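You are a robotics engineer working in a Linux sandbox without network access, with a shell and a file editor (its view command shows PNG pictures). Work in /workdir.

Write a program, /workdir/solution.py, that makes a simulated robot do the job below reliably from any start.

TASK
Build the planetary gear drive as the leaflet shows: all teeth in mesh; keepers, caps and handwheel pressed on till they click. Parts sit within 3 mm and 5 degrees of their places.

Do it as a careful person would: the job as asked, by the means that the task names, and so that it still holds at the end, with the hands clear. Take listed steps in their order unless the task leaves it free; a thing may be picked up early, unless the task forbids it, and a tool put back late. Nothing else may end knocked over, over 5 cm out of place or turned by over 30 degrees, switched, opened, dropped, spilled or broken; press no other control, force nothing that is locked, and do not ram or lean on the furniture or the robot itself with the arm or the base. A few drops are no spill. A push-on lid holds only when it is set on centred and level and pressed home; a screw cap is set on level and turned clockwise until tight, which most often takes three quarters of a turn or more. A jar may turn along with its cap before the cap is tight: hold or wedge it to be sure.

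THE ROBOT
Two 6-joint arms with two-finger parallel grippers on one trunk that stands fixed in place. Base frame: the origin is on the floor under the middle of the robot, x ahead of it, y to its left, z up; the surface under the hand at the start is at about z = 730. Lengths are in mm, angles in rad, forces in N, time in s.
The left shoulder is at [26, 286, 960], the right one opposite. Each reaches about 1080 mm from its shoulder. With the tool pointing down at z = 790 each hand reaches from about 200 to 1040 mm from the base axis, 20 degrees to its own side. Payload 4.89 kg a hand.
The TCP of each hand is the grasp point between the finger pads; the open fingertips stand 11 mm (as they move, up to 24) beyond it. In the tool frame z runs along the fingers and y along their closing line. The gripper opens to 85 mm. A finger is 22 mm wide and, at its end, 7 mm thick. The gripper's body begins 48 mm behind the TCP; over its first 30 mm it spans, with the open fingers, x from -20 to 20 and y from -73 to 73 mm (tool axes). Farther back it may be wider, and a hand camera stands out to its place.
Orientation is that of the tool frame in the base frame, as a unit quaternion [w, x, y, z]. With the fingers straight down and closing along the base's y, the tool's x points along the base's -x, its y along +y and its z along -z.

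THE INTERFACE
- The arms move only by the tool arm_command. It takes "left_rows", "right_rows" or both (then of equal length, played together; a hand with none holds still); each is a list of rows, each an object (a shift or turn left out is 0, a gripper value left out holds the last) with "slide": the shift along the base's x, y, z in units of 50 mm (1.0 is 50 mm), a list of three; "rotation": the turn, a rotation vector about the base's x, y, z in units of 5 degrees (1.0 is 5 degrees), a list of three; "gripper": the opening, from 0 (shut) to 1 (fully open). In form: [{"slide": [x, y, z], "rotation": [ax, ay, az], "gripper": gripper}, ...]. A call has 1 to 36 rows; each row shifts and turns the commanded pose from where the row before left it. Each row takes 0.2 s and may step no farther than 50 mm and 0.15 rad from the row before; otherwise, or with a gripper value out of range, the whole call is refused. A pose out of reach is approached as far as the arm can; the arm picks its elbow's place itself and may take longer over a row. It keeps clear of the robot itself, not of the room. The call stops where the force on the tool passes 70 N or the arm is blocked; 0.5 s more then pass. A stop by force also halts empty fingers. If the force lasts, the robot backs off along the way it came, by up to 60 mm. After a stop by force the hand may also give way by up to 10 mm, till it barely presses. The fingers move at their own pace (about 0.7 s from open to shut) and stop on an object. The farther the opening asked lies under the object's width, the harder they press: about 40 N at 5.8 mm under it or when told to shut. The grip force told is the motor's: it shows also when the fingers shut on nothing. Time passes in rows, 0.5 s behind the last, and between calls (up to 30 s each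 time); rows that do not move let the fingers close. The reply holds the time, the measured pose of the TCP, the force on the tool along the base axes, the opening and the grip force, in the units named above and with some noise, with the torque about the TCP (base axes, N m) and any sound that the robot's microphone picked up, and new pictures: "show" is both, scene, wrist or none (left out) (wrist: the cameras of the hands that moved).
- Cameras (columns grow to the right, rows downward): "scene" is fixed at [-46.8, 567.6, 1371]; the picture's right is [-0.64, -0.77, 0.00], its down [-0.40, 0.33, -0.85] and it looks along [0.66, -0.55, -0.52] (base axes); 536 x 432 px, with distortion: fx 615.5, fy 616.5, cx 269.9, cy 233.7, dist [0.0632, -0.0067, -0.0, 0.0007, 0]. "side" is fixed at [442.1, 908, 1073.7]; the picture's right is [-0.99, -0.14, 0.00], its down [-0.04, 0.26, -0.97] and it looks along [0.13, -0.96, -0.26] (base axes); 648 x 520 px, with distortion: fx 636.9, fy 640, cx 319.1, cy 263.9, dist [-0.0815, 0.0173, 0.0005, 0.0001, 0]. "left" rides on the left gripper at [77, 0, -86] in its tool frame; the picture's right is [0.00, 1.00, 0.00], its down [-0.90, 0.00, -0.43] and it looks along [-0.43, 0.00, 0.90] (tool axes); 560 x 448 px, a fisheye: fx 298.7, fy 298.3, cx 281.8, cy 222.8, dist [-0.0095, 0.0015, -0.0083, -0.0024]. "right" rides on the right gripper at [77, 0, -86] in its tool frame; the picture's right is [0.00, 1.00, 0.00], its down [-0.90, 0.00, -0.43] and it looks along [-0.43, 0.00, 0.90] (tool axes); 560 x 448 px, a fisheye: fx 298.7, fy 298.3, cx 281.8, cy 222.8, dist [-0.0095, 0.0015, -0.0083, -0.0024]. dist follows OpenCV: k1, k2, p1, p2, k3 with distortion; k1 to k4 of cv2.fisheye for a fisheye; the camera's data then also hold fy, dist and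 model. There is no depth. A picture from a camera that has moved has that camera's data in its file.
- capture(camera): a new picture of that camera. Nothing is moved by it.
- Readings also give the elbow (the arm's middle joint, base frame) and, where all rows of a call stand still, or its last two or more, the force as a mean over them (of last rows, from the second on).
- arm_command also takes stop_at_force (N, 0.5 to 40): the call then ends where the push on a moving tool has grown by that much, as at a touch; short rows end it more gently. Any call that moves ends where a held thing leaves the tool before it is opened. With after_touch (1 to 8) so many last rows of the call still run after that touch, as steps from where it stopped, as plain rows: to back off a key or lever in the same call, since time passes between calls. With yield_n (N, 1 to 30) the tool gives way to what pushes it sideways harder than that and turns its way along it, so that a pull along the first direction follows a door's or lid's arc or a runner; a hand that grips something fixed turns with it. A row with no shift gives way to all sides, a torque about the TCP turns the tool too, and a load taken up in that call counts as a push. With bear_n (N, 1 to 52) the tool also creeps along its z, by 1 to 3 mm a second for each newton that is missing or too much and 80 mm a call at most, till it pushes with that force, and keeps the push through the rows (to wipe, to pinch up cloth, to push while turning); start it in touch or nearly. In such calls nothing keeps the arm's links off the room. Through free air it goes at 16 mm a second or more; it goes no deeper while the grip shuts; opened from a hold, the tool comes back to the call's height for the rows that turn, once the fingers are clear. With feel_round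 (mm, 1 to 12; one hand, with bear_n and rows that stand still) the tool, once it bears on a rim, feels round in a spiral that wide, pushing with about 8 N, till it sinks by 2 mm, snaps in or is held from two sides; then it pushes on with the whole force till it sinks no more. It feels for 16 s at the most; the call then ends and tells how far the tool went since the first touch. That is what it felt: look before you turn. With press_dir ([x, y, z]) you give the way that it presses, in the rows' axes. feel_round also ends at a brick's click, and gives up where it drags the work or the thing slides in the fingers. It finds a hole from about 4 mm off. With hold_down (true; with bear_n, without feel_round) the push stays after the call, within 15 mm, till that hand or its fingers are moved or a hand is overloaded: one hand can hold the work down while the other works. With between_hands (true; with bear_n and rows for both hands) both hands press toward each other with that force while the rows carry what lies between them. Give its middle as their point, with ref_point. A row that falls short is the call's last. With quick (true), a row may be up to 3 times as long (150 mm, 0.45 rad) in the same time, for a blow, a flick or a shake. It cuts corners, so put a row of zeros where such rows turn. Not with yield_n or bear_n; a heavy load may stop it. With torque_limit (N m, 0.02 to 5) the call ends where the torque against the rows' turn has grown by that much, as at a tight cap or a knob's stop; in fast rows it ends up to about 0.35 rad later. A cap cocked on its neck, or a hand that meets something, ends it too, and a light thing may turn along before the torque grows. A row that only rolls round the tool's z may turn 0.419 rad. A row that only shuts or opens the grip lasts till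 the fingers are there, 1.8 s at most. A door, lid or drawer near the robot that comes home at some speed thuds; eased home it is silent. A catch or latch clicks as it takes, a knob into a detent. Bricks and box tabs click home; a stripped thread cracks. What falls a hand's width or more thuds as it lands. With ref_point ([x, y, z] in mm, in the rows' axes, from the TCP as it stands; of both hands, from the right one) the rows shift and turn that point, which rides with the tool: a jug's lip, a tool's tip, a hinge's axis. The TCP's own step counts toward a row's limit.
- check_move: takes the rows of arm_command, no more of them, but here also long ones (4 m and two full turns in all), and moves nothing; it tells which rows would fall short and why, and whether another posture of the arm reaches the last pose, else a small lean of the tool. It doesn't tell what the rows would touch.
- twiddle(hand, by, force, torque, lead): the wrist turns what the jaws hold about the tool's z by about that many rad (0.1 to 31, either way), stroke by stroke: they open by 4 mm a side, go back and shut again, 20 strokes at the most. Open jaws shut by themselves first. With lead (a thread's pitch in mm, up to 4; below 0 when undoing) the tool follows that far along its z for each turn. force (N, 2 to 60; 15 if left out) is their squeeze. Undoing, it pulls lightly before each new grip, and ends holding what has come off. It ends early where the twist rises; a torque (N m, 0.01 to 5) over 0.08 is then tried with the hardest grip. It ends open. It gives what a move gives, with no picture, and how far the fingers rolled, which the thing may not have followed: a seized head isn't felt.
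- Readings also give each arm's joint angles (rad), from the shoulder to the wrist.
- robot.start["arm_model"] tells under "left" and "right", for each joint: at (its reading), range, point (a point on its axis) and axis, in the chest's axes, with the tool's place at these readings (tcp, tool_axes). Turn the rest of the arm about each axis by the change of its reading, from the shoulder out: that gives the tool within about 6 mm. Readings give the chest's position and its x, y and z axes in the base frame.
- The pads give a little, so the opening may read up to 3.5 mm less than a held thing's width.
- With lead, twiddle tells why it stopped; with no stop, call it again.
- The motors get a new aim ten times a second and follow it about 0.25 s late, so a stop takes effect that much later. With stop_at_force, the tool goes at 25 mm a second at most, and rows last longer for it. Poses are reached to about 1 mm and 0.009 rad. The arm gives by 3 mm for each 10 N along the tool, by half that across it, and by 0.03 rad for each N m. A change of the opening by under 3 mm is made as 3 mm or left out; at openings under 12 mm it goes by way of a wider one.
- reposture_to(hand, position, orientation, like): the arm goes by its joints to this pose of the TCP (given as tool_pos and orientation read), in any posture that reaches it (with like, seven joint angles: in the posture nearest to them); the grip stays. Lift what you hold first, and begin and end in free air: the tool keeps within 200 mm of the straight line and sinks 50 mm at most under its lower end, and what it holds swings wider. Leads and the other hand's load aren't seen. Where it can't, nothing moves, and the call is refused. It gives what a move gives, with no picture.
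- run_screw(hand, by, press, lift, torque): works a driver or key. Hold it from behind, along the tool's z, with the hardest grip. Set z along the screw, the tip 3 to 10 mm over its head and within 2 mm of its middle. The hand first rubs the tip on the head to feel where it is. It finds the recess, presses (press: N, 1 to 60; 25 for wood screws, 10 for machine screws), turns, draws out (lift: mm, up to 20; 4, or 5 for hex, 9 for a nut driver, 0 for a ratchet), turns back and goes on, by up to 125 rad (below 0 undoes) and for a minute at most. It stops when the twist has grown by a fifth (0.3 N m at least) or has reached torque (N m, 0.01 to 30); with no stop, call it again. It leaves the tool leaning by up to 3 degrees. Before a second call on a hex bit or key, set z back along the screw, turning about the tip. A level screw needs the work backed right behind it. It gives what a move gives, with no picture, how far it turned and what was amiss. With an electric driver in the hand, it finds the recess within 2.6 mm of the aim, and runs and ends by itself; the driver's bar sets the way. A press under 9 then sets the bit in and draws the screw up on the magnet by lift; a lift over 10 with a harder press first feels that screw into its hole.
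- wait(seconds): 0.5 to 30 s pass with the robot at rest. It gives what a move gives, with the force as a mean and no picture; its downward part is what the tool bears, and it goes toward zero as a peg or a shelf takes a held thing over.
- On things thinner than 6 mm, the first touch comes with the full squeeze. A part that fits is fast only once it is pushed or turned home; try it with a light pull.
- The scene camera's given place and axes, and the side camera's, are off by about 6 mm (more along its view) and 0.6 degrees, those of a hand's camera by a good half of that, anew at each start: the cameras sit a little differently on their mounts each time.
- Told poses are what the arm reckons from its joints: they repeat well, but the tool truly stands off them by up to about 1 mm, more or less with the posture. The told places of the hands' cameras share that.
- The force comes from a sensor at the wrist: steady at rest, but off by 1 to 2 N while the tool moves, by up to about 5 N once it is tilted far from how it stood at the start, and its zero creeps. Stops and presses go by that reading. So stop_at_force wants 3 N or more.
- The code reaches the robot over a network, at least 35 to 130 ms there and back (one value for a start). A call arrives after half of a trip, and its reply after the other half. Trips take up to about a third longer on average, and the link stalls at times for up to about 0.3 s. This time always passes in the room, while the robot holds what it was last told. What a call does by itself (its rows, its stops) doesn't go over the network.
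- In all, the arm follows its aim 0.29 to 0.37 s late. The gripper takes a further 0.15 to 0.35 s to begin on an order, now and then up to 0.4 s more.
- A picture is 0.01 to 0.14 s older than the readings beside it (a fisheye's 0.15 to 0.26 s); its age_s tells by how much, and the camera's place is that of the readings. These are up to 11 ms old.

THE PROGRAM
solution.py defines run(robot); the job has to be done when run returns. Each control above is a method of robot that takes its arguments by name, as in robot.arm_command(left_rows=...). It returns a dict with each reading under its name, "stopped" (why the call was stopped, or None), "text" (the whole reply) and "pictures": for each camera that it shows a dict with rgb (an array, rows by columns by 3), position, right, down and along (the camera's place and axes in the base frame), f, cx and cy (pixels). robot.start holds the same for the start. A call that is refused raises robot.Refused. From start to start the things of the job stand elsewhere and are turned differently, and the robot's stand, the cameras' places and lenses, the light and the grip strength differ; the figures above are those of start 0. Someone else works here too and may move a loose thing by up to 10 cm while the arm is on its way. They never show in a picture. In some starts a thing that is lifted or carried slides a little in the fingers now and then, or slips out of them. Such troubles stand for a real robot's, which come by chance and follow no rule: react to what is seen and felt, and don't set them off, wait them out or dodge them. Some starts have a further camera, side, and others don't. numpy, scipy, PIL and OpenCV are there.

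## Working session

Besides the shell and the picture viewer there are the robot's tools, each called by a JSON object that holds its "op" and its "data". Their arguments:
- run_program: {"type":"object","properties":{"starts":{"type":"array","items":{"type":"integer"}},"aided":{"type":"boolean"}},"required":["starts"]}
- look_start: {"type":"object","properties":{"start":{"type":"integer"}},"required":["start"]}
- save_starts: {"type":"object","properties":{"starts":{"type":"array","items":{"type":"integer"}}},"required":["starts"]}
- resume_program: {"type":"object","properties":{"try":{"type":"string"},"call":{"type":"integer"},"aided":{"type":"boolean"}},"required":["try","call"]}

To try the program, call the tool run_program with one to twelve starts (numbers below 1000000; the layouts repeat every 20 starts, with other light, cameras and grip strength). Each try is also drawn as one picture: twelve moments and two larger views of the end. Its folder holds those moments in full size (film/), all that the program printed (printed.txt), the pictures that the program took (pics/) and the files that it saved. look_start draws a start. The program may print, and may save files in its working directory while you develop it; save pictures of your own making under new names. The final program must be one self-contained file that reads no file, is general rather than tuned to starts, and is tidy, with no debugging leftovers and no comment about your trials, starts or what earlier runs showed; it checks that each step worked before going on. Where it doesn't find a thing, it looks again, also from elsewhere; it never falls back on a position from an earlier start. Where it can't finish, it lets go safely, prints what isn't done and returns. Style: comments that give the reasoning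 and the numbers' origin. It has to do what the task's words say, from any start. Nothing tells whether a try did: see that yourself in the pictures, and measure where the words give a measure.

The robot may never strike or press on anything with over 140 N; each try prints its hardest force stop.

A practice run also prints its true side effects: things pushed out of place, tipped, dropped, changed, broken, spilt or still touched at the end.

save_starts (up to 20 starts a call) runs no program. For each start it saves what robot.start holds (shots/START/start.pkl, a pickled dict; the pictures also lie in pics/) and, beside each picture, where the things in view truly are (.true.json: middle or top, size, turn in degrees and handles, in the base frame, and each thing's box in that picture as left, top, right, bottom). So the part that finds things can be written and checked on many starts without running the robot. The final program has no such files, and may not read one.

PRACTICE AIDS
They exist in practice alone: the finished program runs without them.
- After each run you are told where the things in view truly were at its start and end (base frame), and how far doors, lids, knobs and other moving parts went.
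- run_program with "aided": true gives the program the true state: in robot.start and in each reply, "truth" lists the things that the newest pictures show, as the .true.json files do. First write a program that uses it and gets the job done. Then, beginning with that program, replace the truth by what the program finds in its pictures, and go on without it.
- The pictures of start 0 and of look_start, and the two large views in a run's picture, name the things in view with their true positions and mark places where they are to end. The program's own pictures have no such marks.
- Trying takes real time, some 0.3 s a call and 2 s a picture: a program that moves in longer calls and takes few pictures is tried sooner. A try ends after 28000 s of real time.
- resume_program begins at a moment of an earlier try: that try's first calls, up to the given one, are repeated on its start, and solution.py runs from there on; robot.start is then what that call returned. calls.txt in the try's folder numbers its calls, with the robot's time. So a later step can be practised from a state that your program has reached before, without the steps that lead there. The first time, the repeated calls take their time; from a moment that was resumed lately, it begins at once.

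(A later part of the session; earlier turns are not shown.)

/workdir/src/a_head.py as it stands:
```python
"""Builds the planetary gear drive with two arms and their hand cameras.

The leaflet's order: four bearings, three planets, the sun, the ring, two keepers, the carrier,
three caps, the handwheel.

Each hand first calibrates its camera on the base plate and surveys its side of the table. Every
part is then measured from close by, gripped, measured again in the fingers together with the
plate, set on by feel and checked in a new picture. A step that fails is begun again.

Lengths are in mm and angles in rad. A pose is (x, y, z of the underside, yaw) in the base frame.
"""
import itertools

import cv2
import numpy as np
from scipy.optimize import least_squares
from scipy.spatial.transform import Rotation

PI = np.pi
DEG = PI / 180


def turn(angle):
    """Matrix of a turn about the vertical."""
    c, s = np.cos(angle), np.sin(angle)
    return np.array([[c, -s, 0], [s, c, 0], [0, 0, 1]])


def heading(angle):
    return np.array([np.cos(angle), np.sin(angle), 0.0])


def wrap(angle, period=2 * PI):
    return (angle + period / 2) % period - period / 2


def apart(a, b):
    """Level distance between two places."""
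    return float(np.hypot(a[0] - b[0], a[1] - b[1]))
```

```bash
cd /workdir && cat src/g_job.py
```

```text
# ---------------------------------------------------------------------------------------------
# The job
# ---------------------------------------------------------------------------------------------

# The leaflet's steps: kind and pose in the plate's frame. With 12, 15 and 42 teeth all are in mesh when
# the sun has a tooth, and the ring a gap, toward each planet, and each planet has a tooth pointing outward.
STEPS = ([Part('bearing', (*pin, 0, 0)) for pin in [(0, 0)] + PINS] + [Part('planet', (*pin, 0, 0)) for pin in PINS]
         + [Part('sun', (0, 0, 0, 0)), Part('ring', (0, 0, 0, PERIOD['ring'] / 2))]
         + [Part('keeper', (*pin, 0, 0)) for pin in KEEPER_PINS] + [Part('carrier', (0, 0, 11.5, 0))]
         + [Part('cap', (*pin, 22.5, 0)) for pin in PINS] + [Part('wheel', (0, 0, 24, 0))])
SNAPS = ('keeper', 'cap', 'wheel')
SLIDES_ONTO = {'planet': 'bearing', 'sun': 'bearing', 'carrier': 'sun'}     # which nothing holds down yet
# Width between the pads, the fingertips' height over the part's underside, the TCP's distance from its middle.
# The sun is taken by its shaft, the ring by its wall, a keeper by its head (above the ring), and the
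# carrier from the end of one arm to the notch between the other two, which centres it.
GRIP = {'bearing': (22, 2.5, 0), 'planet': (49.5, 2.5, 0.3), 'sun': (15.5, 18, 0), 'ring': (15.2, 2.5, 67.4),
        'keeper': (26, 14, 0), 'carrier': (64.7, 2.5, 17.3), 'cap': (16, 2.5, 0), 'wheel': (43, 3, 0)}
CLEAR = TABLE + 52              # above all loose parts (35) and the caps on the drive (44)
# Parts that reach far from the pads (142 and 44 mm) can tip in them. At 20 degrees they hang this much lower.
DROOP = {'ring': 50, 'carrier': 15}
# How high over its seat a part first meets a pin or another part.
MOUTH = {'bearing': 32, 'planet': 12, 'sun': 12, 'ring': 12, 'keeper': 12, 'carrier': 23, 'cap': 10, 'wheel': 11}
CAUGHT = 2.5 * DEG              # half the tilt of a ring with one side on a planet (12 mm over 138)
PLAY = 6.0                      # between each pad and the part as the open fingers come down


def grips(part, sides=(1, -1)):
    """The ways to hold a part: which finger is the outer one, and the hand's pose."""
    width, tips, offset = GRIP[part.kind]
    for side in sides:
        for way in part.pose[3] + np.arange(0, 2 * PI - 0.01, PERIOD.get(part.kind, 10 * DEG)):
            yaw = wrap(way - side * PI / 2)
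            if abs(yaw) < 92 * DEG:
                yield side, np.r_[part.pose[:3] + offset * heading(way) + [0, 0, tips + tip_reach(width)], yaw]


def finger_room(pos, axes, width, play, clutter):
    """The least distance from the opened fingers, which thicken toward the hand, to points above their tips."""
    x, y, z = ((clutter - pos) @ axes).T
    up = z + tip_reach(width)
    beyond = np.maximum(width / 2 - np.abs(y), np.abs(y) - (width / 2 + play + 7 + 0.4 * np.maximum(up, 0)))
    beside = np.abs(x) - FINGER_HALF
    distance = np.hypot(np.maximum(beyond, 0), np.maximum(beside, 0)) + np.minimum(np.maximum(beyond, beside), 0)
    return float(np.min(distance, where=up > -1, initial=50))


class StrayGrip:
    """A way to take a stray and to set it down nearer to upright.

    With the closing line level and across the part's axis, leaning the hand tips the part.
    """
    MOST_LEAN = 45 * DEG        # a little farther, and the camera meets the table

    def __init__(self, stray, point, width, yaw, lean, shallow, aside, play):
        self.width, self.yaw, self.lean, self.play = width, yaw, lean, play
        self.axes = hand_axes(yaw, lean)
        # The fingertips reach 5 mm past the point. Where things are in the way, they stay higher or to one side.
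        self.pos = point + self.axes @ [aside, 0, tip_reach(width) - 5] + [0, 0, shallow]
        self.lowest = self.pos[2] - tip_reach(width) * np.cos(lean) - FINGER_HALF * abs(np.sin(lean))
        ahead, across, up = stray.axes[:, 2] @ turn(yaw)
        upright = lean + (np.arctan2(ahead, up) + PI / 4) % (PI if stray.kind in TWO_SIDED else 2 * PI) - PI / 4
        # What tilt is left, the part loses by its weight, or else in a further turn.
        self.last_lean = float(np.clip(upright, -self.MOST_LEAN, self.MOST_LEAN))
        tilt_left = abs(upright - self.last_lean)
        if abs(across) > 0.9:       # held by its ends, it would only roll
            self.last_lean, tilt_left = lean, PI / 2
        self.cost = 4 * tilt_left + abs(lean) + 0.25 * (shallow + abs(aside)) + 3 / play

    def resembles(self, other):
        return apart(self.pos, other.pos) < 20 and abs(wrap(self.yaw - other.yaw, PI)) < 25 * DEG


def stray_grips(stray, middle_yaw):
    """All grips worth weighing, and the points of the stray itself that the fingers must miss."""
    kind, up = stray.kind, stray.axes[2, 2]
    width, _, offset = GRIP[kind]
    level, own = HEIGHT[kind] / 2, np.zeros((0, 3))
    # A part of two drums is held by the thin one only while that is on top.
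    if kind == 'keeper':
        width, level, own = (15, 6.5, arc(12, 13, 36)[:, :3]) if up < -0.8 else (26, 17, own)
    if kind == 'sun':
        width, level, own = (15.5, 24, arc(17, 12, 36)[:, :3]) if up > 0.8 else (40, 6, own)
    found = []
    # A drum on its side is squeezed away unless the fingertips pass its middle.
    heights = range(4 if abs(up) < 0.5 else 8)
    for way in np.arange(0, 2 * PI - 0.01, PERIOD['carrier'] if kind == 'carrier' else 6 * DEG):
        across = stray.axes @ heading(way)
        if abs(across[2]) > (0.5 if kind == 'carrier' else 0.3):
            continue
        # If the part is tilted along the closing line, the fingers have to reach down to its lower side.
        point = stray.put(offset * heading(way) + [0, 0, level]) - [0, 0, width / 2 * abs(across[2])]
        for side in (1, -1) if offset > 1 else (1,):
            swing = wrap(np.arctan2(across[1], across[0]) - side * PI / 2 - middle_yaw)
            yaw = middle_yaw + np.clip(swing, -165 * DEG, 165 * DEG)
            leaning = itertools.product(np.array([-45, -30, -15]) * DEG, heights, [0], (PLAY, 3))
            straight = itertools.product([0.0], heights[::2], range(-8, 9, 2), (PLAY, 3, 1.5))
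            for choice in itertools.chain(leaning, straight):
                grip = StrayGrip(stray, point, width, yaw, *choice)
                grip.cost += 6 * abs(across[2]) + 0.2 * abs(swing)
                if grip.lowest > TABLE + 1.5:
                    found.append(grip)
    if kind in ('cap', 'bearing') and abs(up) < 0.3:
        # Between the gears its flat ends need less room. That grip doesn't turn it up, but gets it out.
        yaw = middle_yaw + wrap(np.arctan2(stray.axes[1, 2], stray.axes[0, 2]) + PI / 2 - middle_yaw, PI)
        found += [StrayGrip(stray, stray.middle, HEIGHT[kind], yaw, 0.0, *choice)
                  for choice in itertools.product((4, 7), range(-6, 7, 2), (3, 1.5))]
    return found, stray.put(own)


class Job:
    def __init__(self, robot):
        self.robot = robot
        self.hands = [Hand(robot, 'left'), Hand(robot, 'right')]
        self.bench = Bench()
        self.plate = None
        self.built = []             # the parts on the plate, in its frame
        self.last_seen = None       # where the part of the present step was last known to be
        self.slides = 0             # how often it was seen to slide in the fingers
        self.failed = []            # the grips that didn't get it after a fall

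    def to_do(self):
        return [place for place in STEPS if place not in self.built]

    def hand_out(self):
        return min(self.hands, key=lambda hand: hand.parked)

    # -- moving about

    def fits(self, hand, pos, yaw, opening, lean, margin):
        """Whether the arm reaches a pose and keeps a margin from the big things there."""
        return (hand.stretch(pos, hand_axes(yaw, lean)) < 0.99
                and self.bench.headroom(hand.hull(pos, yaw, opening, lean)) > margin)

    def take_turn(self, hand):
        """Only one hand is over the table at a time; the other waits high up before its shoulder."""
        for other in self.hands:
            if other is not hand and not other.parked:
                self.park(other)
        hand.parked = False

    def park(self, hand):
        self.travel(hand, np.array([400, 380 * hand.sign, 1000.0]), 0.0)
        hand.parked = True

    def travel(self, hand, pos, yaw, opening=None, lean=0.0):
        """Goes to a pose above the parts. If leaflet, wall or reach forbid the straight way, the hand draws back."""
        def room(pose):
            hull = hand.hull(pose[:3], pose[3], max(hand.width(), opening or 0), pose[4])
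            return min(self.bench.headroom(hull), (1.01 - hand.stretch(pose[:3], hand_axes(*pose[3:]))) * REACH)

        def least_room(way):
            return min(room(pose) for a, b in zip(way, way[1:]) for pose in np.linspace(a, b, 12))

        start, end = np.r_[hand.pos, hand.yaw, hand.lean], np.r_[pos, yaw, lean]
        needed = min(12, room(start) - 4, room(end) - 4)
        way = [start, end]
        if least_room(way) < needed:
            ahead, outward = np.eye(5)[0], hand.sign * np.eye(5)[1]
            detours = [[start, start - back * d, end - back * d, end]
                       for back in range(40, 240, 40) for d in (ahead, outward)]
            way = max(detours, key=lambda way: min(least_room(way), needed))
        for pose in way[1:]:
            hand.go(pose[:3], yaw=pose[3], lean=pose[4], opening=opening, rest=int(pose is end))

    def look_down(self, hand, place, height):
        """A picture from above a place, or from as little aside as reach, leaflet and wall allow."""
        self.take_turn(hand)
        over = np.r_[place[:2], TABLE + height] - tool_axes(0) @ CAMERA_AT
        inward = np.array([250, hand.shoulder[1], over[2]]) - over
        ways = np.array([[-1, 0, 0], inward / np.linalg.norm(inward), [0, -hand.sign, 0]])
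        for shift in np.arange(0, 400, 10):
            for pos in over + shift * ways:
                if self.fits(hand, pos, 0.0, 85, 0.0, 15):
                    self.travel(hand, pos, 0.0, 85)
                    return hand.look()
        raise Trouble('no place to look from')

    def over(self, hand, place):
        """Goes above a place on the plate, where the camera sees the whole drive past the open fingers."""
        self.take_turn(hand)
        self.travel(hand, put(place.pose[:3] * [1, 1, 0] + [0, 0, 90], hand.plate), 0.0, 85)

    # -- getting ready

    def search_plate(self):
        """The plate's rough pose, from the first pictures or else from high above the table."""
        for hand in self.hands:
            plate = find_plate(hand.view_of(self.robot.start['pictures'][hand.side]))
            if plate is not None:
                return plate
        for hand in self.hands:
            for place in ((500, 0), (400, 150 * hand.sign), (600, 250 * hand.sign)):
                plate = find_plate(self.look_down(hand, place, 400))
                if plate is not None:
                    return plate
        raise Trouble('the base plate was not found')

    def prepare(self, hand):
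        """Touches the plate for the hand's true height, then calibrates its camera on the plate's edges."""
        self.take_turn(hand)
        # No pin or bracket stands here, whichever end of the plate this is.
        bare = put([-55, -55, tip_reach(30)], np.r_[self.plate[:3], wrap(self.plate[3], PI)])
        hand.go(bare + [0, 0, 120], yaw=0.0, opening=30, rest=0)
        hand.go(bare + [0, 0, 12])
        if not hand.sink(bare[2] - 10, 4, step=2):
            raise Trouble('the plate was not felt')
        change = hand.reading()[0][2] - tip_reach(hand.width()) - self.plate[2]
        hand.lift += change
        hand.pos[2] -= change
        hand.go(hand.pos + [0, 0, 70], rest=0)
        TAG[0] = 'cal'  #DEV
        views = []
        # Several turns and heights tell the camera's shift from its tilt.
        for x, y, z, yaw in ((-60, 0, 160, 0), (-60, -70, 180, 0), (0, -65, 180, 90), (-60, 70, 180, 0),
                             (0, 65, 180, -90), (-60, 0, 250, 0), (40, 0, 250, 0)):
            pos = self.plate[:3] + [x, y, z] - tool_axes(yaw * DEG) @ CAMERA_AT
            while hand.stretch(pos) > 0.99:
                pos += [-5, 5 * hand.sign, 0]
            hand.go(pos, yaw=yaw * DEG, opening=85)
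            views.append(hand.look())
        hand.calibrate(views, self.plate)
        self.plate = hand.plate

    def scan(self, hand, place, height):
        """Looks down on a place and notes the loose parts. Returns the picture's map and those parts."""
        ground = Ground(self.look_down(hand, place, height), hand.plate)
        return ground, self.bench.add(ground.parts())

    def lookouts(self, sign):
        """Six pictures from 300 mm over these places cover one half of the table."""
        shifts = (60, 110), (-110, 110), (-270, 110), (-270, 330), (-110, 330), (60, 330)
        return [self.plate[:2] + [x, y * sign] for x, y in shifts]

    def survey(self, hand):
        TAG[0] = 'survey'  #DEV
        for place in self.lookouts(hand.sign):
            self.bench.take_in(self.scan(hand, place, 300)[0])

    # -- strays

    def nearer_hand(self, place):
        """The hand that reaches a place better; the one that is out already has a small lead."""
        return min(self.hands, key=lambda hand: hand.stretch(np.r_[place[:2], TABLE]) + 0.08 * hand.parked)

    def known(self, hand, loose):
        return [Part(part.kind, compose(hand.plate, part.pose)) for part in self.built] + loose

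    def examine(self, hand, kind, place, loose):
        """Four pictures from all round a place. Returns the stray there, or None."""
        TAG[0] = 'round'  #DEV
        height = 165 + RADIUS[kind]
        grounds = [Ground(self.look_down(hand, place[:2] + height * np.array(shift), height), hand.plate, 1.3)
                   for shift in ((-0.15, 0), (-0.15, 0.65), (-0.75, 0), (-0.15, -0.65))]
        known = self.known(hand, loose)
        stray, score = fit_stray(kind, [Witness(ground, kind, place, known) for ground in grounds], place, known)
        return stray if score > 0.5 and not self.bench.foreign[self.bench.cells(stray.middle)] else None

    def search(self, kind, loose):
        """Looks for a part that is none of the known ones: where it was last, on the plate, then everywhere."""
        lookouts = sorted(self.lookouts(1) + self.lookouts(-1), key=lambda place: apart(place, self.last_seen))
        between = [place + [60, 70 * np.sign(place[1] - self.plate[1])] for place in lookouts]
        examined = []
        for place in [self.last_seen[:2] - [40, 0], self.plate[:2] - [50, 0]] + lookouts + between:
            hand = self.nearer_hand(place + [60, 0])
            TAG[0] = 'search'  #DEV
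            ground = self.scan(hand, place, 270)[0]
            like = ground.unexplained(kind, self.known(hand, loose))
            like[self.bench.foreign[self.bench.cells(ground.points)]] = 0
< truncated lines 269-421 >
...]
        return put(np.vstack([np.vstack(pins)[:, :3]] + [part.outline() for part in self.built]), plate)

    def best_grip(self, hand, part, clutter, play, sides=(1, -1)):
        """The grip with room for the fingers and the hand, and otherwise with the wrist turned least."""
        width = GRIP[part.kind][0]

        def merit(grip):
            pose = grip[1]
            headroom = self.bench.headroom(hand.hull(pose[:3], pose[3], width + 2 * play))
            return (min(finger_room(pose[:3], turn(pose[3]), width, play, clutter), 5) + min(headroom - 15, 0) / 2
                    - abs(pose[3]) - 500 * max(hand.stretch(pose[:3]) - 0.98, 0))

        grip = max(grips(part, sides), key=merit)
        log('grip', part.kind, grip[0], grip[1], 'merit', merit(grip))  #DEV
        return grip

    def pick(self, hand, part, ground, higher):
        """Takes a part off the table and notes how it sits in the fingers. Returns the grip's side."""
        width = GRIP[part.kind][0]
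        points = ground.points[ground.shown & (ground.wood < 0.5)]
        clutter = np.vstack([points[(part.outside(points) > 6) & (off_plate(points, hand.plate) > -3)] + [0, 0, 6],
                             self.drive(hand.plate)])
        side, pose = self.best_grip(hand, part, clutter, PLAY)
        opening = width + 2 * PLAY
        if not self.fits(hand, pose[:3], pose[3], opening, 0.0, 4):
            self.move_stray(hand, Stray(part.kind, part.pose[:3] + [0, 0, HEIGHT[part.kind] / 2], turn(part.pose[3])))
            raise Trouble('the %s first had to be fetched with the hand leaning' % part.kind)
        self.travel(hand, np.r_[pose[:2], CLEAR + tip_reach(opening)], pose[3], opening)
        TAG[0] = 'hover'  #DEV
        near, score = fit_part(hand.look(), part.kind, part.pose, 4)
        log('hover', part.kind, part.pose, 'near-over', near - part.pose, score)  #DEV
        if score < 0.8 * LEAST_EDGES[part.kind] or apart(near, part.pose) > 2.5:
            raise Trouble('the %s is no longer where it was seen' % part.kind)
        pose[:2] += (near - part.pose)[:2] / 2
        hand.go(np.r_[pose[:2], hand.pos[2]], rest=0)
        if hand.sink(pose[2] + higher, 6, step=4):
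            raise Trouble('a finger met something beside the %s' % part.kind)
        got = hand.grip(width - 9)          # the full squeeze comes at 5.8 mm under the width
        TAG[0] = 'gripped'  #DEV
        view = hand.look()
        held, score = fit_part(view, part.kind, near, 4)
        log('gripped', got, 'held', relative(view.hand, held), 'moved', held - near, score)  #DEV
        if abs(got - width) > 2.5:
            hand.grip(opening)
            raise Trouble('the fingers closed to %.0f mm on the %s' % (got, part.kind))
        hand.load, hand.taken_from = Part(part.kind, relative(view.hand, held), score), np.r_[hand.pos, hand.yaw]
        hand.go(hand.at_height(CLEAR + DROOP.get(part.kind, 0) - hand.load.pose[2]), step=25, rest=0)
        return side

    # -- setting it on

    def turned_to_mesh(self, place):
        """The sun's or the ring's place, turned to suit the planets, which may have spun on their bearings."""
        hand = self.hand_out()
        self.over(hand, place)
        TAG[0] = 'mesh'  #DEV
        view = hand.look()
        plate = hand.plate_in(view)
        goals = [compose(plate, part.pose) for part in self.built if part.kind == 'planet']
        teeth = np.array([fit_part(view, 'planet', goal, 2)[0][3] - goal[3] for goal in goals]) / PERIOD['planet']
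        # The planet that fits worst decides. The ring turns with the planets, the sun against them.
        share = min(np.arange(-0.5, 0.5, 0.01), key=lambda share: np.abs(wrap(teeth - share, 1)).max())
        log('teeth', teeth, share)  #DEV
        sense = 1 if place.kind == 'ring' else -1
        return Part(place.kind, place.pose + [0, 0, 0, sense * share * PERIOD[place.kind]])

    def hand_pose(self, hand, goal, yaw):
        """The hand's pose, nearest to this yaw, that puts the held part at the goal."""
        held = hand.load
        if held.kind in PERIOD:
            yaw += wrap(goal[3] - held.pose[3] - yaw, PERIOD[held.kind])
        return np.r_[goal[:3] - turn(yaw) @ held.pose[:3], yaw]

    def check_hold(self, hand, view):
        """One picture can't tell a slide downward from one sideways, so a part that slid is taken anew."""
        kind = hand.load.kind
        expected = compose(view.hand, hand.load.pose)
        close_score = fit_part(view, kind, expected, 0)[1]
        wide, wide_score = fit_part(view, kind, expected, 6)
        # A turn counts by how far it moves the rim; on the small parts that limit comes to 2 degrees.
        turned = abs(wrap(wide[3] - expected[3], PERIOD.get(kind, PI))) * max(RADIUS[kind], 35)
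        shifted = max(apart(wide, expected), turned) > 1.2
        log('held', relative(view.hand, wide) - hand.load.pose, wide_score, close_score, hand.width())  #DEV
        # In shade over the dark plate, a part's edges can be less than half as clear as on the table.
        slid = close_score < 0.3 * hand.load.quality or (shifted and wide_score > close_score + 0.04)
        # If it seems to slide time after time, the picture is at fault, and feel has to do.
        self.slides += slid
        if abs(hand.width() - GRIP[kind][0]) > 2.5 or (slid and self.slides < 3):
            raise Trouble('the %s slid in the fingers' % kind)

    def true_up(self, hand, place):
        """Takes out what the arm missed its aim by: 0.009 rad at the pads is 1.2 mm at the ring's far side."""
        view = hand.look()
        self.check_hold(hand, view)
        miss = self.hand_pose(hand, compose(hand.plate_in(view), place.pose), hand.yaw) - view.hand
        log('miss', miss[:2], np.degrees(miss[3]))  #DEV
        hand.go(hand.pos + [*miss[:2], 0], yaw=hand.yaw + miss[3])

    def lower(self, hand, seat):
        """Lowers the held part with a light push, and a firmer one after a catch on a chamfer. Returns the gap left."""
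        gap = np.inf
        for force in (8, 14, 14, 14):
            hand.sink(seat - 10, force)
            before, gap = gap, hand.reading()[0][2] - seat
            log('seat gap', gap, hand.force())  #DEV
            if gap < 1.5 or before - gap < 0.7 or hand.clicked:
                break
        return gap

    def set_on(self, hand, place, side, higher):
        kind = place.kind
        goal = compose(hand.plate, place.pose)
        yaw = self.best_grip(hand, Part(kind, goal), self.drive(hand.plate), 3, (side,))[1][3]
        pose = self.hand_pose(hand, goal, yaw)
        self.travel(hand, np.r_[pose[:2], hand.pos[2]], pose[3])
        TAG[0] = 'held'  #DEV
        view = hand.look()
        self.check_hold(hand, view)
        pose = self.hand_pose(hand, compose(hand.plate_in(view), place.pose), yaw)
        hand.go(pose[:3] + [0, 0, MOUTH[kind] + 3], yaw=pose[3], step=10)
        log('aim', pose, 'reading-aim', hand.reading()[0] - pose[:3], 'plate change', hand.plate_in(view) - hand.plate)  #DEV
        if kind == 'ring':
            self.true_up(hand, place)
        slack = 3.5 if kind in SNAPS else 2.5 + higher      # a snap fit stands up to 2.5 mm high before the press
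        gap = self.lower(hand, pose[2])
        if gap > slack and not hand.clicked:
            TAG[0] = 'stuck'  #DEV
            hand.look()  #DEV
            hand.bear([{'slide': [0, 0, 0]}] * 5, 12, feel_round=2.5)
            gap = self.lower(hand, pose[2])
        log('seated', kind, hand.reading()[0] - pose[:3])  #DEV
        if gap > slack and not hand.clicked:
            raise Trouble('the %s stuck %.0f mm above its seat' % (kind, gap))
        # The pads let the ring tip, so the hand can come all the way down while the far side stays up.
        if kind == 'ring' and fit_tilt(hand.look(), kind, goal) > CAUGHT:
            raise Trouble('the ring caught on a planet')
        hand.taken_from, self.last_seen = None, goal        # from here on it stays, whatever happens
        if kind in SNAPS and not hand.clicked:
            hand.sink(pose[2] - 20, 20)             # a weak grip holds about this much
            log('pressed', kind, hand.reading()[0] - pose[:3], hand.clicked)  #DEV
        self.let_go(hand, 3)

    def let_go(self, hand, play):
        hand.grip(min(hand.width() + 2 * play, 85))
        hand.load = None
        hand.go(hand.at_height(CLEAR + 8 + tip_reach(hand.width())), step=25)

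    def press(self, hand, place):
        """Presses a snap fit home with the shut fingertips."""
        top = put(place.pose[:3] + [0, 0, HEIGHT[place.kind] + tip_reach(0)], hand.plate)
        above = np.r_[top[:2], CLEAR + 8 + tip_reach(0)]
        self.travel(hand, above, hand.yaw, 0)
        hand.sink(top[2] - 20, 38)                  # push fits take up to 30 N
        log('fingertips', hand.reading()[0] - top, hand.clicked)  #DEV
        hand.go(above, step=25)
        if not hand.clicked:
            raise Trouble('the %s did not click' % place.kind)

    def sits(self, hand, place):
        """Whether a slanted picture shows the part at its place. One that stands high would seem shifted in it."""
        view = hand.look()
        goal = compose(hand.plate_in(view), place.pose)
        seen, edges = fit_part(view, place.kind, goal, 4)
        colour = Ground(view, hand.plate).colour_at(Part(place.kind, seen))
        log('after', place.kind, relative(goal, seen), edges, colour)  #DEV
        # The planets' teeth have to stand alike for the sun and the ring; those show their mesh by going down.
        askew = place.kind == 'planet' and abs(wrap(seen[3] - goal[3], PERIOD['planet'])) > 4 * DEG
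        if place.kind == 'ring':    # with one tooth too many between two planets, it lies 2.5 mm off centre
            askew = apart(seen, goal) > 2 or fit_tilt(view, 'ring', seen) > CAUGHT
        return (apart(seen, goal) < 2.5 and not askew and edges > 0.7 * LEAST_EDGES[place.kind]
                and (colour > 0.3 or place.kind in GREY))

    def sits_after_all(self, hand, place):
        """A second look: a part that slipped just over its pin may have dropped home."""
        self.over(hand, place)
        return self.sits(hand, place)

    # -- the steps

    def make_free(self, hand):
        """After a trouble the hand rises, and what it still holds goes back to the table."""
        if hand.load and hand.width() < hand.asked + 3:
            # The loss is felt half a second late, so the part lies up to 100 mm back along the way.
            here = np.r_[hand.pos, hand.yaw]
            way = 0 * here if hand.taken_from is None else hand.taken_from - here
            self.last_seen = compose(here + way * 100 / max(np.linalg.norm(way[:2]), 100), hand.load.pose)
            hand.load = None
        if hand.load and (hand.clicked or hand.taken_from is None):     # a pull on it would lift the whole plate
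            self.let_go(hand, 3)
        lowest = hand.load.pose[2] - DROOP.get(hand.load.kind, 5) if hand.load else -tip_reach(hand.width())
        if hand.pos[2] + lowest < CLEAR:
            hand.go(hand.at_height(CLEAR - lowest), step=15)
        if hand.load:
            back = hand.taken_from
            self.travel(hand, np.r_[back[:2], hand.pos[2]], back[3])
            if not hand.sink(back[2] + 12, 6, step=4):
                hand.sink(back[2] - 6, 4)
            self.last_seen = compose(back, hand.load.pose)
            self.let_go(hand, PLAY)

    def see_to_base(self, place):
        """A part that was lifted off askew may have taken along the one under it. That one is then fitted again."""
        for base in self.built:
            if base.kind == SLIDES_ONTO.get(place.kind) and apart(base.pose, place.pose) < 1:
                if not self.sits_after_all(self.hand_out(), base):
                    print('Step %d: the %s under the %s is gone.' % (STEPS.index(place) + 1, base.kind, place.kind))
                    self.built.remove(base)
                    self.fit(base, again=True)
                return

    def attempt(self, place, again):
        """One step of the leaflet. After a trouble it first finds out what became of the part."""
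        hand = self.hand_out()
        if again:
            self.make_free(hand)
        if not (again and self.sits_after_all(hand, place)):
            if again:
                self.recover(place.kind)
                self.see_to_base(place)
            aim = self.turned_to_mesh(place) if place.kind in ('sun', 'ring') else place
            hand, part, ground = self.locate(place)
            # Between the planets the fingers have no room. A bearing held by its top drops the last 5 mm of the pin.
            higher = 4.5 if place is STEPS[0] and self.built else 0.0
            self.set_on(hand, aim, self.pick(hand, part, ground, higher), higher)
            TAG[0] = 'after'  #DEV
            if not self.sits(hand, place) and not hand.clicked:
                raise Trouble('the %s is not seen at its place' % place.kind)
        if place.kind in SNAPS and not hand.clicked:
            self.press(hand, place)

    def fit(self, place, again=False):
        self.last_seen, self.slides, self.failed = self.plate, 0, []
        for hand in self.hands:
            hand.clicked = False
        for count in range(10):
            try:
                self.attempt(place, again or count > 0)
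                self.built.append(place)
                return
            except Trouble as trouble:
                print('Step %d: %s.' % (STEPS.index(place) + 1, str(trouble)[:150]))
                log('TROUBLE', trouble)  #DEV
                TAG[0] = 'trouble'  #DEV
                [h.look() for h in self.hands if not h.parked]  #DEV
        raise GiveUp('the %s could not be fitted' % place.kind)

    def build(self):
        self.plate = self.search_plate()
        for hand in self.hands:
            self.prepare(hand)
            self.survey(hand)
        self.bench.find_big_things()
        self.bench.find_foreign_things()
        log('loose', len(self.bench.loose), [(p.kind, p.pose[:2].round().tolist()) for p in self.bench.loose])  #DEV
        self.assemble()

    def assemble(self):
        for place in self.to_do():
            checkpoint(self, len(self.built))  #DEV
            self.fit(place)

    def leave(self):
        """Puts down what is still held and takes the hands back to where they began, the one that is out first."""
        try:
            for hand in sorted(self.hands, key=lambda hand: hand.parked):
                self.make_free(hand)
                self.travel(hand, hand.home, 0.0)
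        except (Trouble, GiveUp) as trouble:
            print('While leaving: %s.' % trouble)


def run(robot):
    job = Job(robot)
    try:
        job.build()
    except (Trouble, GiveUp) as reason:
        print('Stopped: %s. Not fitted: %s.' % (reason, ', '.join(place.kind for place in job.to_do())))
    else:
        print('The drive is built.')
    job.leave()
```

```bash
cd /workdir && sed -n 262,425p src/g_job.py
```

```text
        examined = []
        for place in [self.last_seen[:2] - [40, 0], self.plate[:2] - [50, 0]] + lookouts + between:
            hand = self.nearer_hand(place + [60, 0])
            TAG[0] = 'search'  #DEV
            ground = self.scan(hand, place, 270)[0]
            like = ground.unexplained(kind, self.known(hand, loose))
            like[self.bench.foreign[self.bench.cells(ground.points)]] = 0
            blobs = ground.blobs(kind, like, 0.25)
            log('blobs', place, [(p[:2].round().tolist(), round(s, 2)) for p, s in blobs])  #DEV
            for guess, _ in blobs[:3]:
                if all(apart(guess, other) > 10 for other in examined):
                    examined.append(guess)
                    hand = self.nearer_hand(guess)
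                    stray = self.examine(hand, kind, guess, loose)
                    if stray:
                        return hand, stray
        return None

    def recover(self, kind):
        """Finds the part of the present step again and sees to it that it stands upright on the table."""
        wanted = {place.kind for place in self.to_do()}
        loose = [part for part in self.bench.loose if part.kind in wanted]
        for _ in range(8):
            found = self.search(kind, loose)
            if not found:
                return
            hand, stray = found
            self.bench.loose = list(loose)
            self.last_seen = stray.middle
            if stray.stands(hand.plate):
                self.bench.add([stray.as_part()])
                return
            self.move_stray(hand, stray)

    def free_spot(self, hand, kind, grip, held):
        """The hand's pose for setting a stray down on its own side, with room for the part and the leaning hand.

        It leans toward the outside: that keeps the wrist's links level, and so off the table.
        """
        yaw = -hand.sign * PI / 2
        axes = hand_axes(yaw, grip.last_lean)
        room = self.bench.room(hand.plate)

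        def merit(spot):
            pos = spot + [0, 0, 12] - axes @ held
            hull = hand.hull(pos, yaw, grip.width + 2 * PLAY, grip.last_lean)
            low = hull[hull[:, 2] < CLEAR]
            upright = spot + [0, 0, 25]         # from there the part is taken in the usual way
            headroom = self.bench.headroom(np.vstack([hull, hand.hull(upright, 0.0, 85)]))
            stretch = max(hand.stretch(pos, axes), hand.stretch(upright))
            return (min(room[self.bench.cells(spot)] - RADIUS[kind] - 15, room[self.bench.cells(low)].min(), 40)
                    + 10 * min(headroom - 30, 0) - 1000 * max(stretch - 0.9, 0) - 0.02 * apart(spot, grip.pos))

        spots = [np.array([x, y * hand.sign, TABLE]) for x in range(400, 721, 20) for y in range(100, 421, 20)]
        spot = max(spots, key=merit)
        log('spot', spot, merit(spot))  #DEV
        return np.r_[spot - axes @ held, yaw]

    def stray_grip(self, hand, stray, clutter):
        """The grip with room for fingers and wrist that brings a stray nearest to upright, and the fingers' room."""
        choices, own = stray_grips(stray, hand.wrist(stray.middle)[0])
        clutter = np.vstack([own, clutter])
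        rooms = np.array([finger_room(grip.pos, grip.axes, grip.width, grip.play, clutter) for grip in choices])
        costs = [grip.cost + 3 * sum(grip.resembles(other) for other in self.failed) for grip in choices]
        merits = np.minimum(rooms, 2) + 10 * np.minimum(rooms - 1, 0) - costs
        for k in np.argsort(-merits):
            grip = choices[k]
            if self.fits(hand, grip.pos, grip.yaw, grip.width + 2 * grip.play, grip.lean, 12):
                log('stray grip', grip.pos, np.degrees([grip.yaw, grip.lean, grip.last_lean]), grip.width, grip.play, 'cost', grip.cost, 'room', rooms[k])  #DEV
                return grip, rooms[k]
        raise GiveUp('the %s lies where the fingers cannot take it' % stray.kind)

    def drag(self, hand, stray, clutter):
        """Draws a cap that fell between the gears into the open, with the shut fingertips on its top.

        Returns False if there is no more room nearby.
        """
        walls = (clutter[clutter[:, 2] > stray.middle[2]] - stray.middle)[:, :2]
        shifts = [way * heading(a) for way in range(0, 17, 2) for a in np.arange(0, 360, 15) * DEG]
        shift = max(shifts, key=lambda shift: np.linalg.norm(walls - shift[:2], axis=1).min(initial=25))
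        log('drag', shift)  #DEV
        if np.linalg.norm(shift) < 3:
            return False
        top = stray.middle + [0, 0, RADIUS['cap'] + tip_reach(0)]
        above = np.r_[top[:2], CLEAR + tip_reach(0)]
        yaw = max(np.arange(-90, 90, 15) * DEG, key=lambda yaw: finger_room(top, turn(yaw), 0, 0, clutter))
        self.travel(hand, above, yaw, 0)
        hand.sink(top[2] - 6, 3)
        hand.go(hand.pos + shift - [0, 0, 1], step=2)       # 1 mm deeper presses with 3 N
        hand.go(above + shift, step=15)
        return True

    def move_stray(self, hand, stray):
        """Takes a stray to a free spot of the table, and turns it toward upright on the way."""
        kind = stray.kind
        plate = put(np.mgrid[-80:81:5, -100:101:5, :1].reshape(3, -1).T, hand.plate)
        clutter = np.vstack([self.drive(hand.plate), plate] + [part.outline() for part in self.bench.loose])
        clutter = clutter[np.linalg.norm(clutter - stray.middle, axis=1) < RADIUS[kind] + 50]
        grip, room = self.stray_grip(hand, stray, clutter)
        if kind == 'cap' and room < 1 and self.drag(hand, stray, clutter):
            return
        opening = grip.width + 2 * grip.play
        high = CLEAR + 25 + max(DROOP.get(kind, 0), 30)     # a part on edge hangs 30 mm below the fingertips
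        self.travel(hand, np.r_[grip.pos[:2], high], grip.yaw, opening, grip.lean)
        hand.go(hand.at_height(grip.pos[2] + RADIUS[kind] / 2 + 25))
        self.failed.append(grip)    # until the part is set down
        if hand.sink(grip.pos[2], 6, step=3) and hand.pos[2] > grip.pos[2] + 2:
            raise Trouble('a finger met something beside the %s' % kind)
        got = hand.grip(grip.width - 9)
        TAG[0] = 'straygrip'  #DEV
        hand.look()  #DEV
        if abs(got - grip.width) > 4:
            hand.grip(opening)
            raise Trouble('the fingers closed to %.0f mm on the %s' % (got, kind))
        held = (stray.middle - grip.pos) @ grip.axes
        pose = self.free_spot(hand, kind, grip, held)
        hand.load = Part(kind, [*(held - [0, 0, HEIGHT[kind] / 2]), 0])
        hand.taken_from = np.r_[pose[:2], TABLE - hand.load.pose[2], pose[3]]
        hand.go(hand.at_height(high), step=15, rest=0)
        self.travel(hand, np.r_[pose[:2], high], pose[3], lean=grip.last_lean)
        hand.sink(pose[2] + HEIGHT[kind] / 2 + min(RADIUS[kind], 25) + 5, 6, step=4)
        hand.sink(pose[2], 4)
        self.last_seen = hand.pos + hand_axes(hand.yaw, hand.lean) @ held
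        self.failed.pop()
        log('set down', self.last_seen, hand.force())  #DEV
        self.let_go(hand, 4)

    # -- taking a part

    def hand_for(self, part, place):
        return min(self.hands, key=lambda hand: hand.stretch(part.pose) + hand.stretch(compose(self.plate, place.pose)))

    def locate(self, place):
        """Finds a loose part for this place and measures it from above. Returns hand, part and map."""
        for _ in range(8):
            if not any(part.kind == place.kind for part in self.bench.loose):
                self.recover(place.kind)
            choice = [part for part in self.bench.loose if part.kind == place.kind]
            if not choice:
                break
            guess = max(choice, key=lambda part: part.quality)
            self.last_seen = guess.pose
            hand = self.hand_for(guess, place)
            self.bench.forget(guess.pose, 15)
            TAG[0] = 'over'  #DEV
            ground, parts = self.scan(hand, guess.pose, 280 if place.kind == 'ring' else 225)
            # The lamp's glare can wash out a part's colour; where one is known to be, clear edges are enough.
            pose, edges = fit_part(ground.view, place.kind, guess.pose, 3)
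            if edges > LEAST_EDGES[place.kind] + 0.15:
                parts.append(Part(place.kind, pose))
            for part in parts:
                if part.kind == place.kind and apart(part.pose, guess.pose) < 15:
                    self.bench.forget(part.pose, 10)
                    return hand, part, ground
            log('NOT AT', guess.pose)  #DEV
        raise GiveUp('no %s was found' % place.kind)

    def drive(self, plate):
        """Points on all that stands on the plate."""
        pins = [arc(4, 32, 12, pin) for pin in PINS] + [arc(4, 10.5, 12, pin) for pin in [(0, 0)] + KEEPER_PINS]
        return put(np.vstack([np.vstack(pins)[:, :3]] + [part.outline() for part in self.built]), plate)

    def best_grip(self, hand, part, clutter, play, sides=(1, -1)):
        """The grip with room for the fingers and the hand, and otherwise with the wrist turned least."""
```

```bash
cd /workdir && ls runs/054_start73 && cat runs/054_start73/printed.txt | head -40; cat t_true.py; cat tr.sh; cat build.py; cat sheet.py
```

```text
calls.txt
film
film.png
pics
printed.txt
solution.py
trace.txt
views.pkl
_true, _lower = Job.true_up, Job.lower
COUNT = [0]
def _maybe(self, hand, place):
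    COUNT[0] += 1; self.aim = place
    if COUNT[0] % 2: _true(self, hand, place)
Job.true_up = _maybe
def _measure(self, hand, seat):
    """Stops 1 mm short of the planets and measures there."""
    hand.go(hand.at_height(seat + 19), step=2)
    hand.sink(seat + 13.5, 8)
    view = hand.look()
    goal = compose(hand.plate_in(view), self.aim.pose); ring = compose(view.hand, hand.load.pose)
    d = ring - goal; a = wrap(d[3], PERIOD['ring'])
    tang = [d[:2] @ heading(w + PI / 2)[:2] + 63 * a for w in (0, 2 * PI / 3, -2 * PI / 3)]
    log('RESULT', 'with   ' if COUNT[0] % 2 else 'without', d[:2], np.degrees(a), 'worst tooth', np.abs(tang).max())
    raise Trouble('x')
Job.lower = _measure
def run(robot):
    job = Job(robot); restore(job, RESUME)
    job.last_seen = job.plate
    for k in range(8):
        try:
            job.attempt(STEPS[8], False)
        except Trouble as t:
            if str(t) != 'x': log('TROUBLE', t)
            hand = job.hand_out(); job.make_free(hand)
            job.bench.add([Part('ring', np.r_[job.last_seen[:2], TABLE, job.last_seen[3]], 1.0)])
    job.leave()
#!/bin/bash
# tr.sh RUN [from-step]
sed -n "/STEP ${2:-0} /,\$p" runs/$1/trace.txt | grep -E "^#|stopped|bear_n|heard|reach" | sed 's/stopped in row.*as far along as the tool got/STOP/' | cut -c1-${3:-260}
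import glob,sys
final='final' in sys.argv
extra=[a for a in sys.argv[1:] if a.endswith('.py')]
out=''
for f in sorted(glob.glob('/workdir/src/*.py')):
    out+=open(f).read()
    if f.endswith('a_head.py') and not final: out+=open('/workdir/devhooks.py').read()
for f in extra: out+='\n'+open(f).read()
if final: out=''.join(l for l in out.splitlines(True) if '#DEV' not in l).rstrip()+'\n'
compile(out,'solution.py','exec')
open('/workdir/solution.py','w').write(out)
import glob,cv2,numpy as np,os,sys
run,a,b=sys.argv[1],int(sys.argv[2]),int(sys.argv[3])
fs=sorted(glob.glob('/workdir/runs/%s/pics/*.png'%run))
sel=[f for f in fs if a<=int(os.path.basename(f)[:3])<=b][:12]
ims=[]
for f in sel:
    im=cv2.imread(f); im=cv2.resize(im,(350,280)); cv2.putText(im,os.path.basename(f),(5,20),0,0.6,(0,255,255),2); ims.append(im)
while len(ims)%4: ims.append(0*ims[0])
cv2.imwrite('/workdir/v/a.png',np.vstack([np.hstack(ims[i:i+4]) for i in range(0,len(ims),4)]))
```

```bash
cd /workdir && grep -E "^#|stopped|heard" runs/054_start73/trace.txt | cut -c1-220 | head -80; ls runs/054_start73/pics | tail -40
```

```text
# TROUBLE the left arm: it fell short
# teeth [0.07 0.04 0.06] 0.06
# NOT AT [625.36   9.83 730.    -0.  ]
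# grip ring 1 [701.64 304.95 756.91   0.04] merit 4.96
# hover ring [704.16 237.6  730.    -0.04] near-over [-0.33 -0.33  0.    0.  ] 0.62
# gripped 15.2 held [ -0.56 -67.81 -26.91  -0.08] moved [ 0.37 -0.6   0.   -0.  ] 0.56
# grip ring 1 [654.06  70.82 764.91  -0.44] merit 4.56
# held [0.06 0.28 0.   0.  ] 0.54 0.53 15.2
# aim [654.84  71.52 764.85  -0.44] reading-aim [-0.44  0.38 14.04] plate change [ 0.39  0.43 -0.06 -0.  ]
# held [-0.04  0.65  0.    0.01] 0.55 0.53 15.2
# miss [ 0.1  -0.07] 0.01
# RESULT with    [0.16 0.24] 0.0 worst tooth 0.26
238 t444 l n13 {'stop_at_force': 4} pos[702.   305.   756.59] yaw2 F[-0.4, 0.2, 0.1] M[-0.03, -0.03, 0.01] w15.2 g34 stopped in row 11 (left hand): the force on the tool changed by as much as was asked; the commanded pos
# teeth [0.07 0.04 0.07] 0.06
# grip ring 1 [702.14 304.63 756.91   0.04] merit 4.96
# hover ring [704.86 237.29 730.    -0.03] near-over [-0.13 -0.18  0.    0.  ] 0.62
# gripped 15.2 held [ -0.87 -67.78 -27.14  -0.08] moved [-0.05 -0.51  0.    0.  ] 0.6
251 t467 l n5  pos[702.4  305.   858.59] yaw2 F[-0.4, 0.7, -0.3] M[-0.1, -0.05, -0.01] w6.1 g0 stopped in row 5 (left hand): the held thing left the tool; the commanded pose is now the measured one
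# TROUBLE the left arm: stopped in row 5 (left hand): the held thing left the tool; the commanded pose is now the measured one
# teeth [0.07 0.04 0.04] 0.06
# grip ring 1 [702.57 316.11 756.91   0.06] merit 4.94
# hover ring [706.4  248.82 730.    -0.02] near-over [-0.1 -0.1  0.   0. ] 0.62
# gripped 15.2 held [ -1.02 -67.56 -27.42  -0.08] moved [ 0.   -0.13  0.    0.  ] 0.56
# grip ring 1 [654.06  70.82 764.91  -0.44] merit 4.56
# held [ 0.27 -0.11  0.    0.  ] 0.54 0.54 15.2
# aim [655.37  71.   765.43  -0.44] reading-aim [-0.07  0.2  14.86] plate change [0.57 0.35 0.02 0.  ]
# RESULT without [0.25 0.01] -0.03 worst tooth 0.25
273 t513 l n13 {'stop_at_force': 4} pos[702.5  316.1  757.19] yaw3 F[-0.4, 0.3, 0.0] M[0.0, -0.01, 0.01] w15.2 g38 stopped in row 11 (left hand): the force on the tool changed by as much as was asked; the commanded pose 
# teeth [0.07 0.04 0.03] 0.05
# grip ring 1 [702.24 316.   756.91   0.06] merit 4.94
# hover ring [706.43 248.73 730.    -0.01] near-over [ 0.05 -0.1   0.    0.  ] 0.61
# gripped 15.2 held [ -1.14 -67.58 -27.24  -0.07] moved [-0.05  0.    0.    0.  ] 0.57
# grip ring 1 [654.15  70.77 764.91  -0.44] merit 4.56
# held [ 0.21  0.04  0.   -0.  ] 0.54 0.54 15.2
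# aim [655.84  70.64 765.22  -0.44] reading-aim [ 0.06 -0.14 14.87] plate change [ 0.61  0.18 -0.02  0.  ]
# held [0.15 0.54 0.   0.  ] 0.54 0.54 15.2
# miss [-0.6   0.62] -0.03
# RESULT with    [0.14 0.02] 0.06 worst tooth 0.17
298 t562 l n13 {'stop_at_force': 4} pos[703.3  315.7  757.59] yaw4 F[-0.6, 1.0, 0.4] M[-0.15, -0.08, 0.01] w14.8 g36 stopped in row 11 (left hand): the force on the tool changed by as much as was asked; the commanded pos
# teeth [0.07 0.04 0.06] 0.05
# grip ring -1 [703.77 180.26 756.91  -0.04] merit 4.96
# hover ring [706.44 247.61 730.     0.04] near-over [-0.1   0.14  0.   -0.  ] 0.6
# gripped 15.2 held [ -0.65  67.64 -26.35   0.07] moved [-0.32 -0.05  0.    0.01] 0.59
# grip ring -1 [655.05 -50.67 764.91   0.46] merit 4.54
# held [ 0.06  0.27  0.   -0.  ] 0.57 0.56 15.2
# aim [656.26 -50.37 764.55   0.46] reading-aim [ 0.24 -0.13 14.24] plate change [ 0.51  0.23  0.2  -0.  ]
# RESULT without [ 0.61 -1.04] 0.3 worst tooth 1.37
321 t609 l n13 {'stop_at_force': 4} pos[704.8  179.9  756.19] yaw-2 F[-0.5, 1.1, 0.0] M[-0.15, -0.13, 0.03] w15.2 g33 stopped in row 11 (left hand): the force on the tool changed by as much as was asked; the commanded po
# teeth [0.07 0.04 0.16] 0.1
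# grip ring -1 [703.98 180.17 756.91  -0.04] merit 4.96
# hover ring [706.38 247.53 730.     0.04] near-over [-0.18  0.05  0.   -0.  ] 0.6
# gripped 15.2 held [ -0.84  67.85 -26.58   0.07] moved [ 0.2  -0.09  0.    0.  ] 0.59
# grip ring -1 [655.5  -50.45 764.91   0.46] merit 4.54
# held [-2.22  0.7   0.    0.01] 0.25 0.19 16.0
# TROUBLE the ring slid in the fingers
340 t646 l n13 {'stop_at_force': 4} pos[704.6  180.1  760.39] yaw-2 F[-1.3, 0.9, 0.8] M[-0.08, -0.21, 0.03] w15.2 g33 stopped in row 8 (left hand): the force on the tool changed by as much as was asked; the commanded pos
# teeth [0.07 0.04 0.06] 0.06
# grip ring 1 [708.21 314.57 756.91  -0.03] merit 4.97
# hover ring [705.96 247.21 730.     0.04] near-over [-0.05  0.18  0.    0.  ] 0.62
# gripped 15.2 held [ -0.5  -67.64 -26.39   0.08] moved [0.05 0.17 0.   0.  ] 0.58
353 t669 l n5  pos[707.9  315.   848.49] yaw-2 F[-0.9, 0.5, -0.8] M[-0.08, -0.12, -0.01] w6.5 g0 stopped in row 5 (left hand): the held thing left the tool; the commanded pose is now the measured one
# TROUBLE the left arm: stopped in row 5 (left hand): the held thing left the tool; the commanded pose is now the measured one
329_left.json
329_left.png
333_left.json
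333_left.png
336_left.json
336_left.png
338_left.json
338_left.png
342_left.json
342_left.png
351_left.json
351_left.png
353_left.json
353_left.png
355_left.json
355_left.png
359_left.json
359_left.png
362_left.json
362_left.png
367_left.json
367_left.png
375_left.json
375_left.png
377_left.json
377_left.png
379_left.json
379_left.png
384_left.json
384_left.png
387_left.json
387_left.png
395_left.json
395_left.png
397_left.json
397_left.png
400_left.json
400_left.png
404_left.json
404_left.png
```

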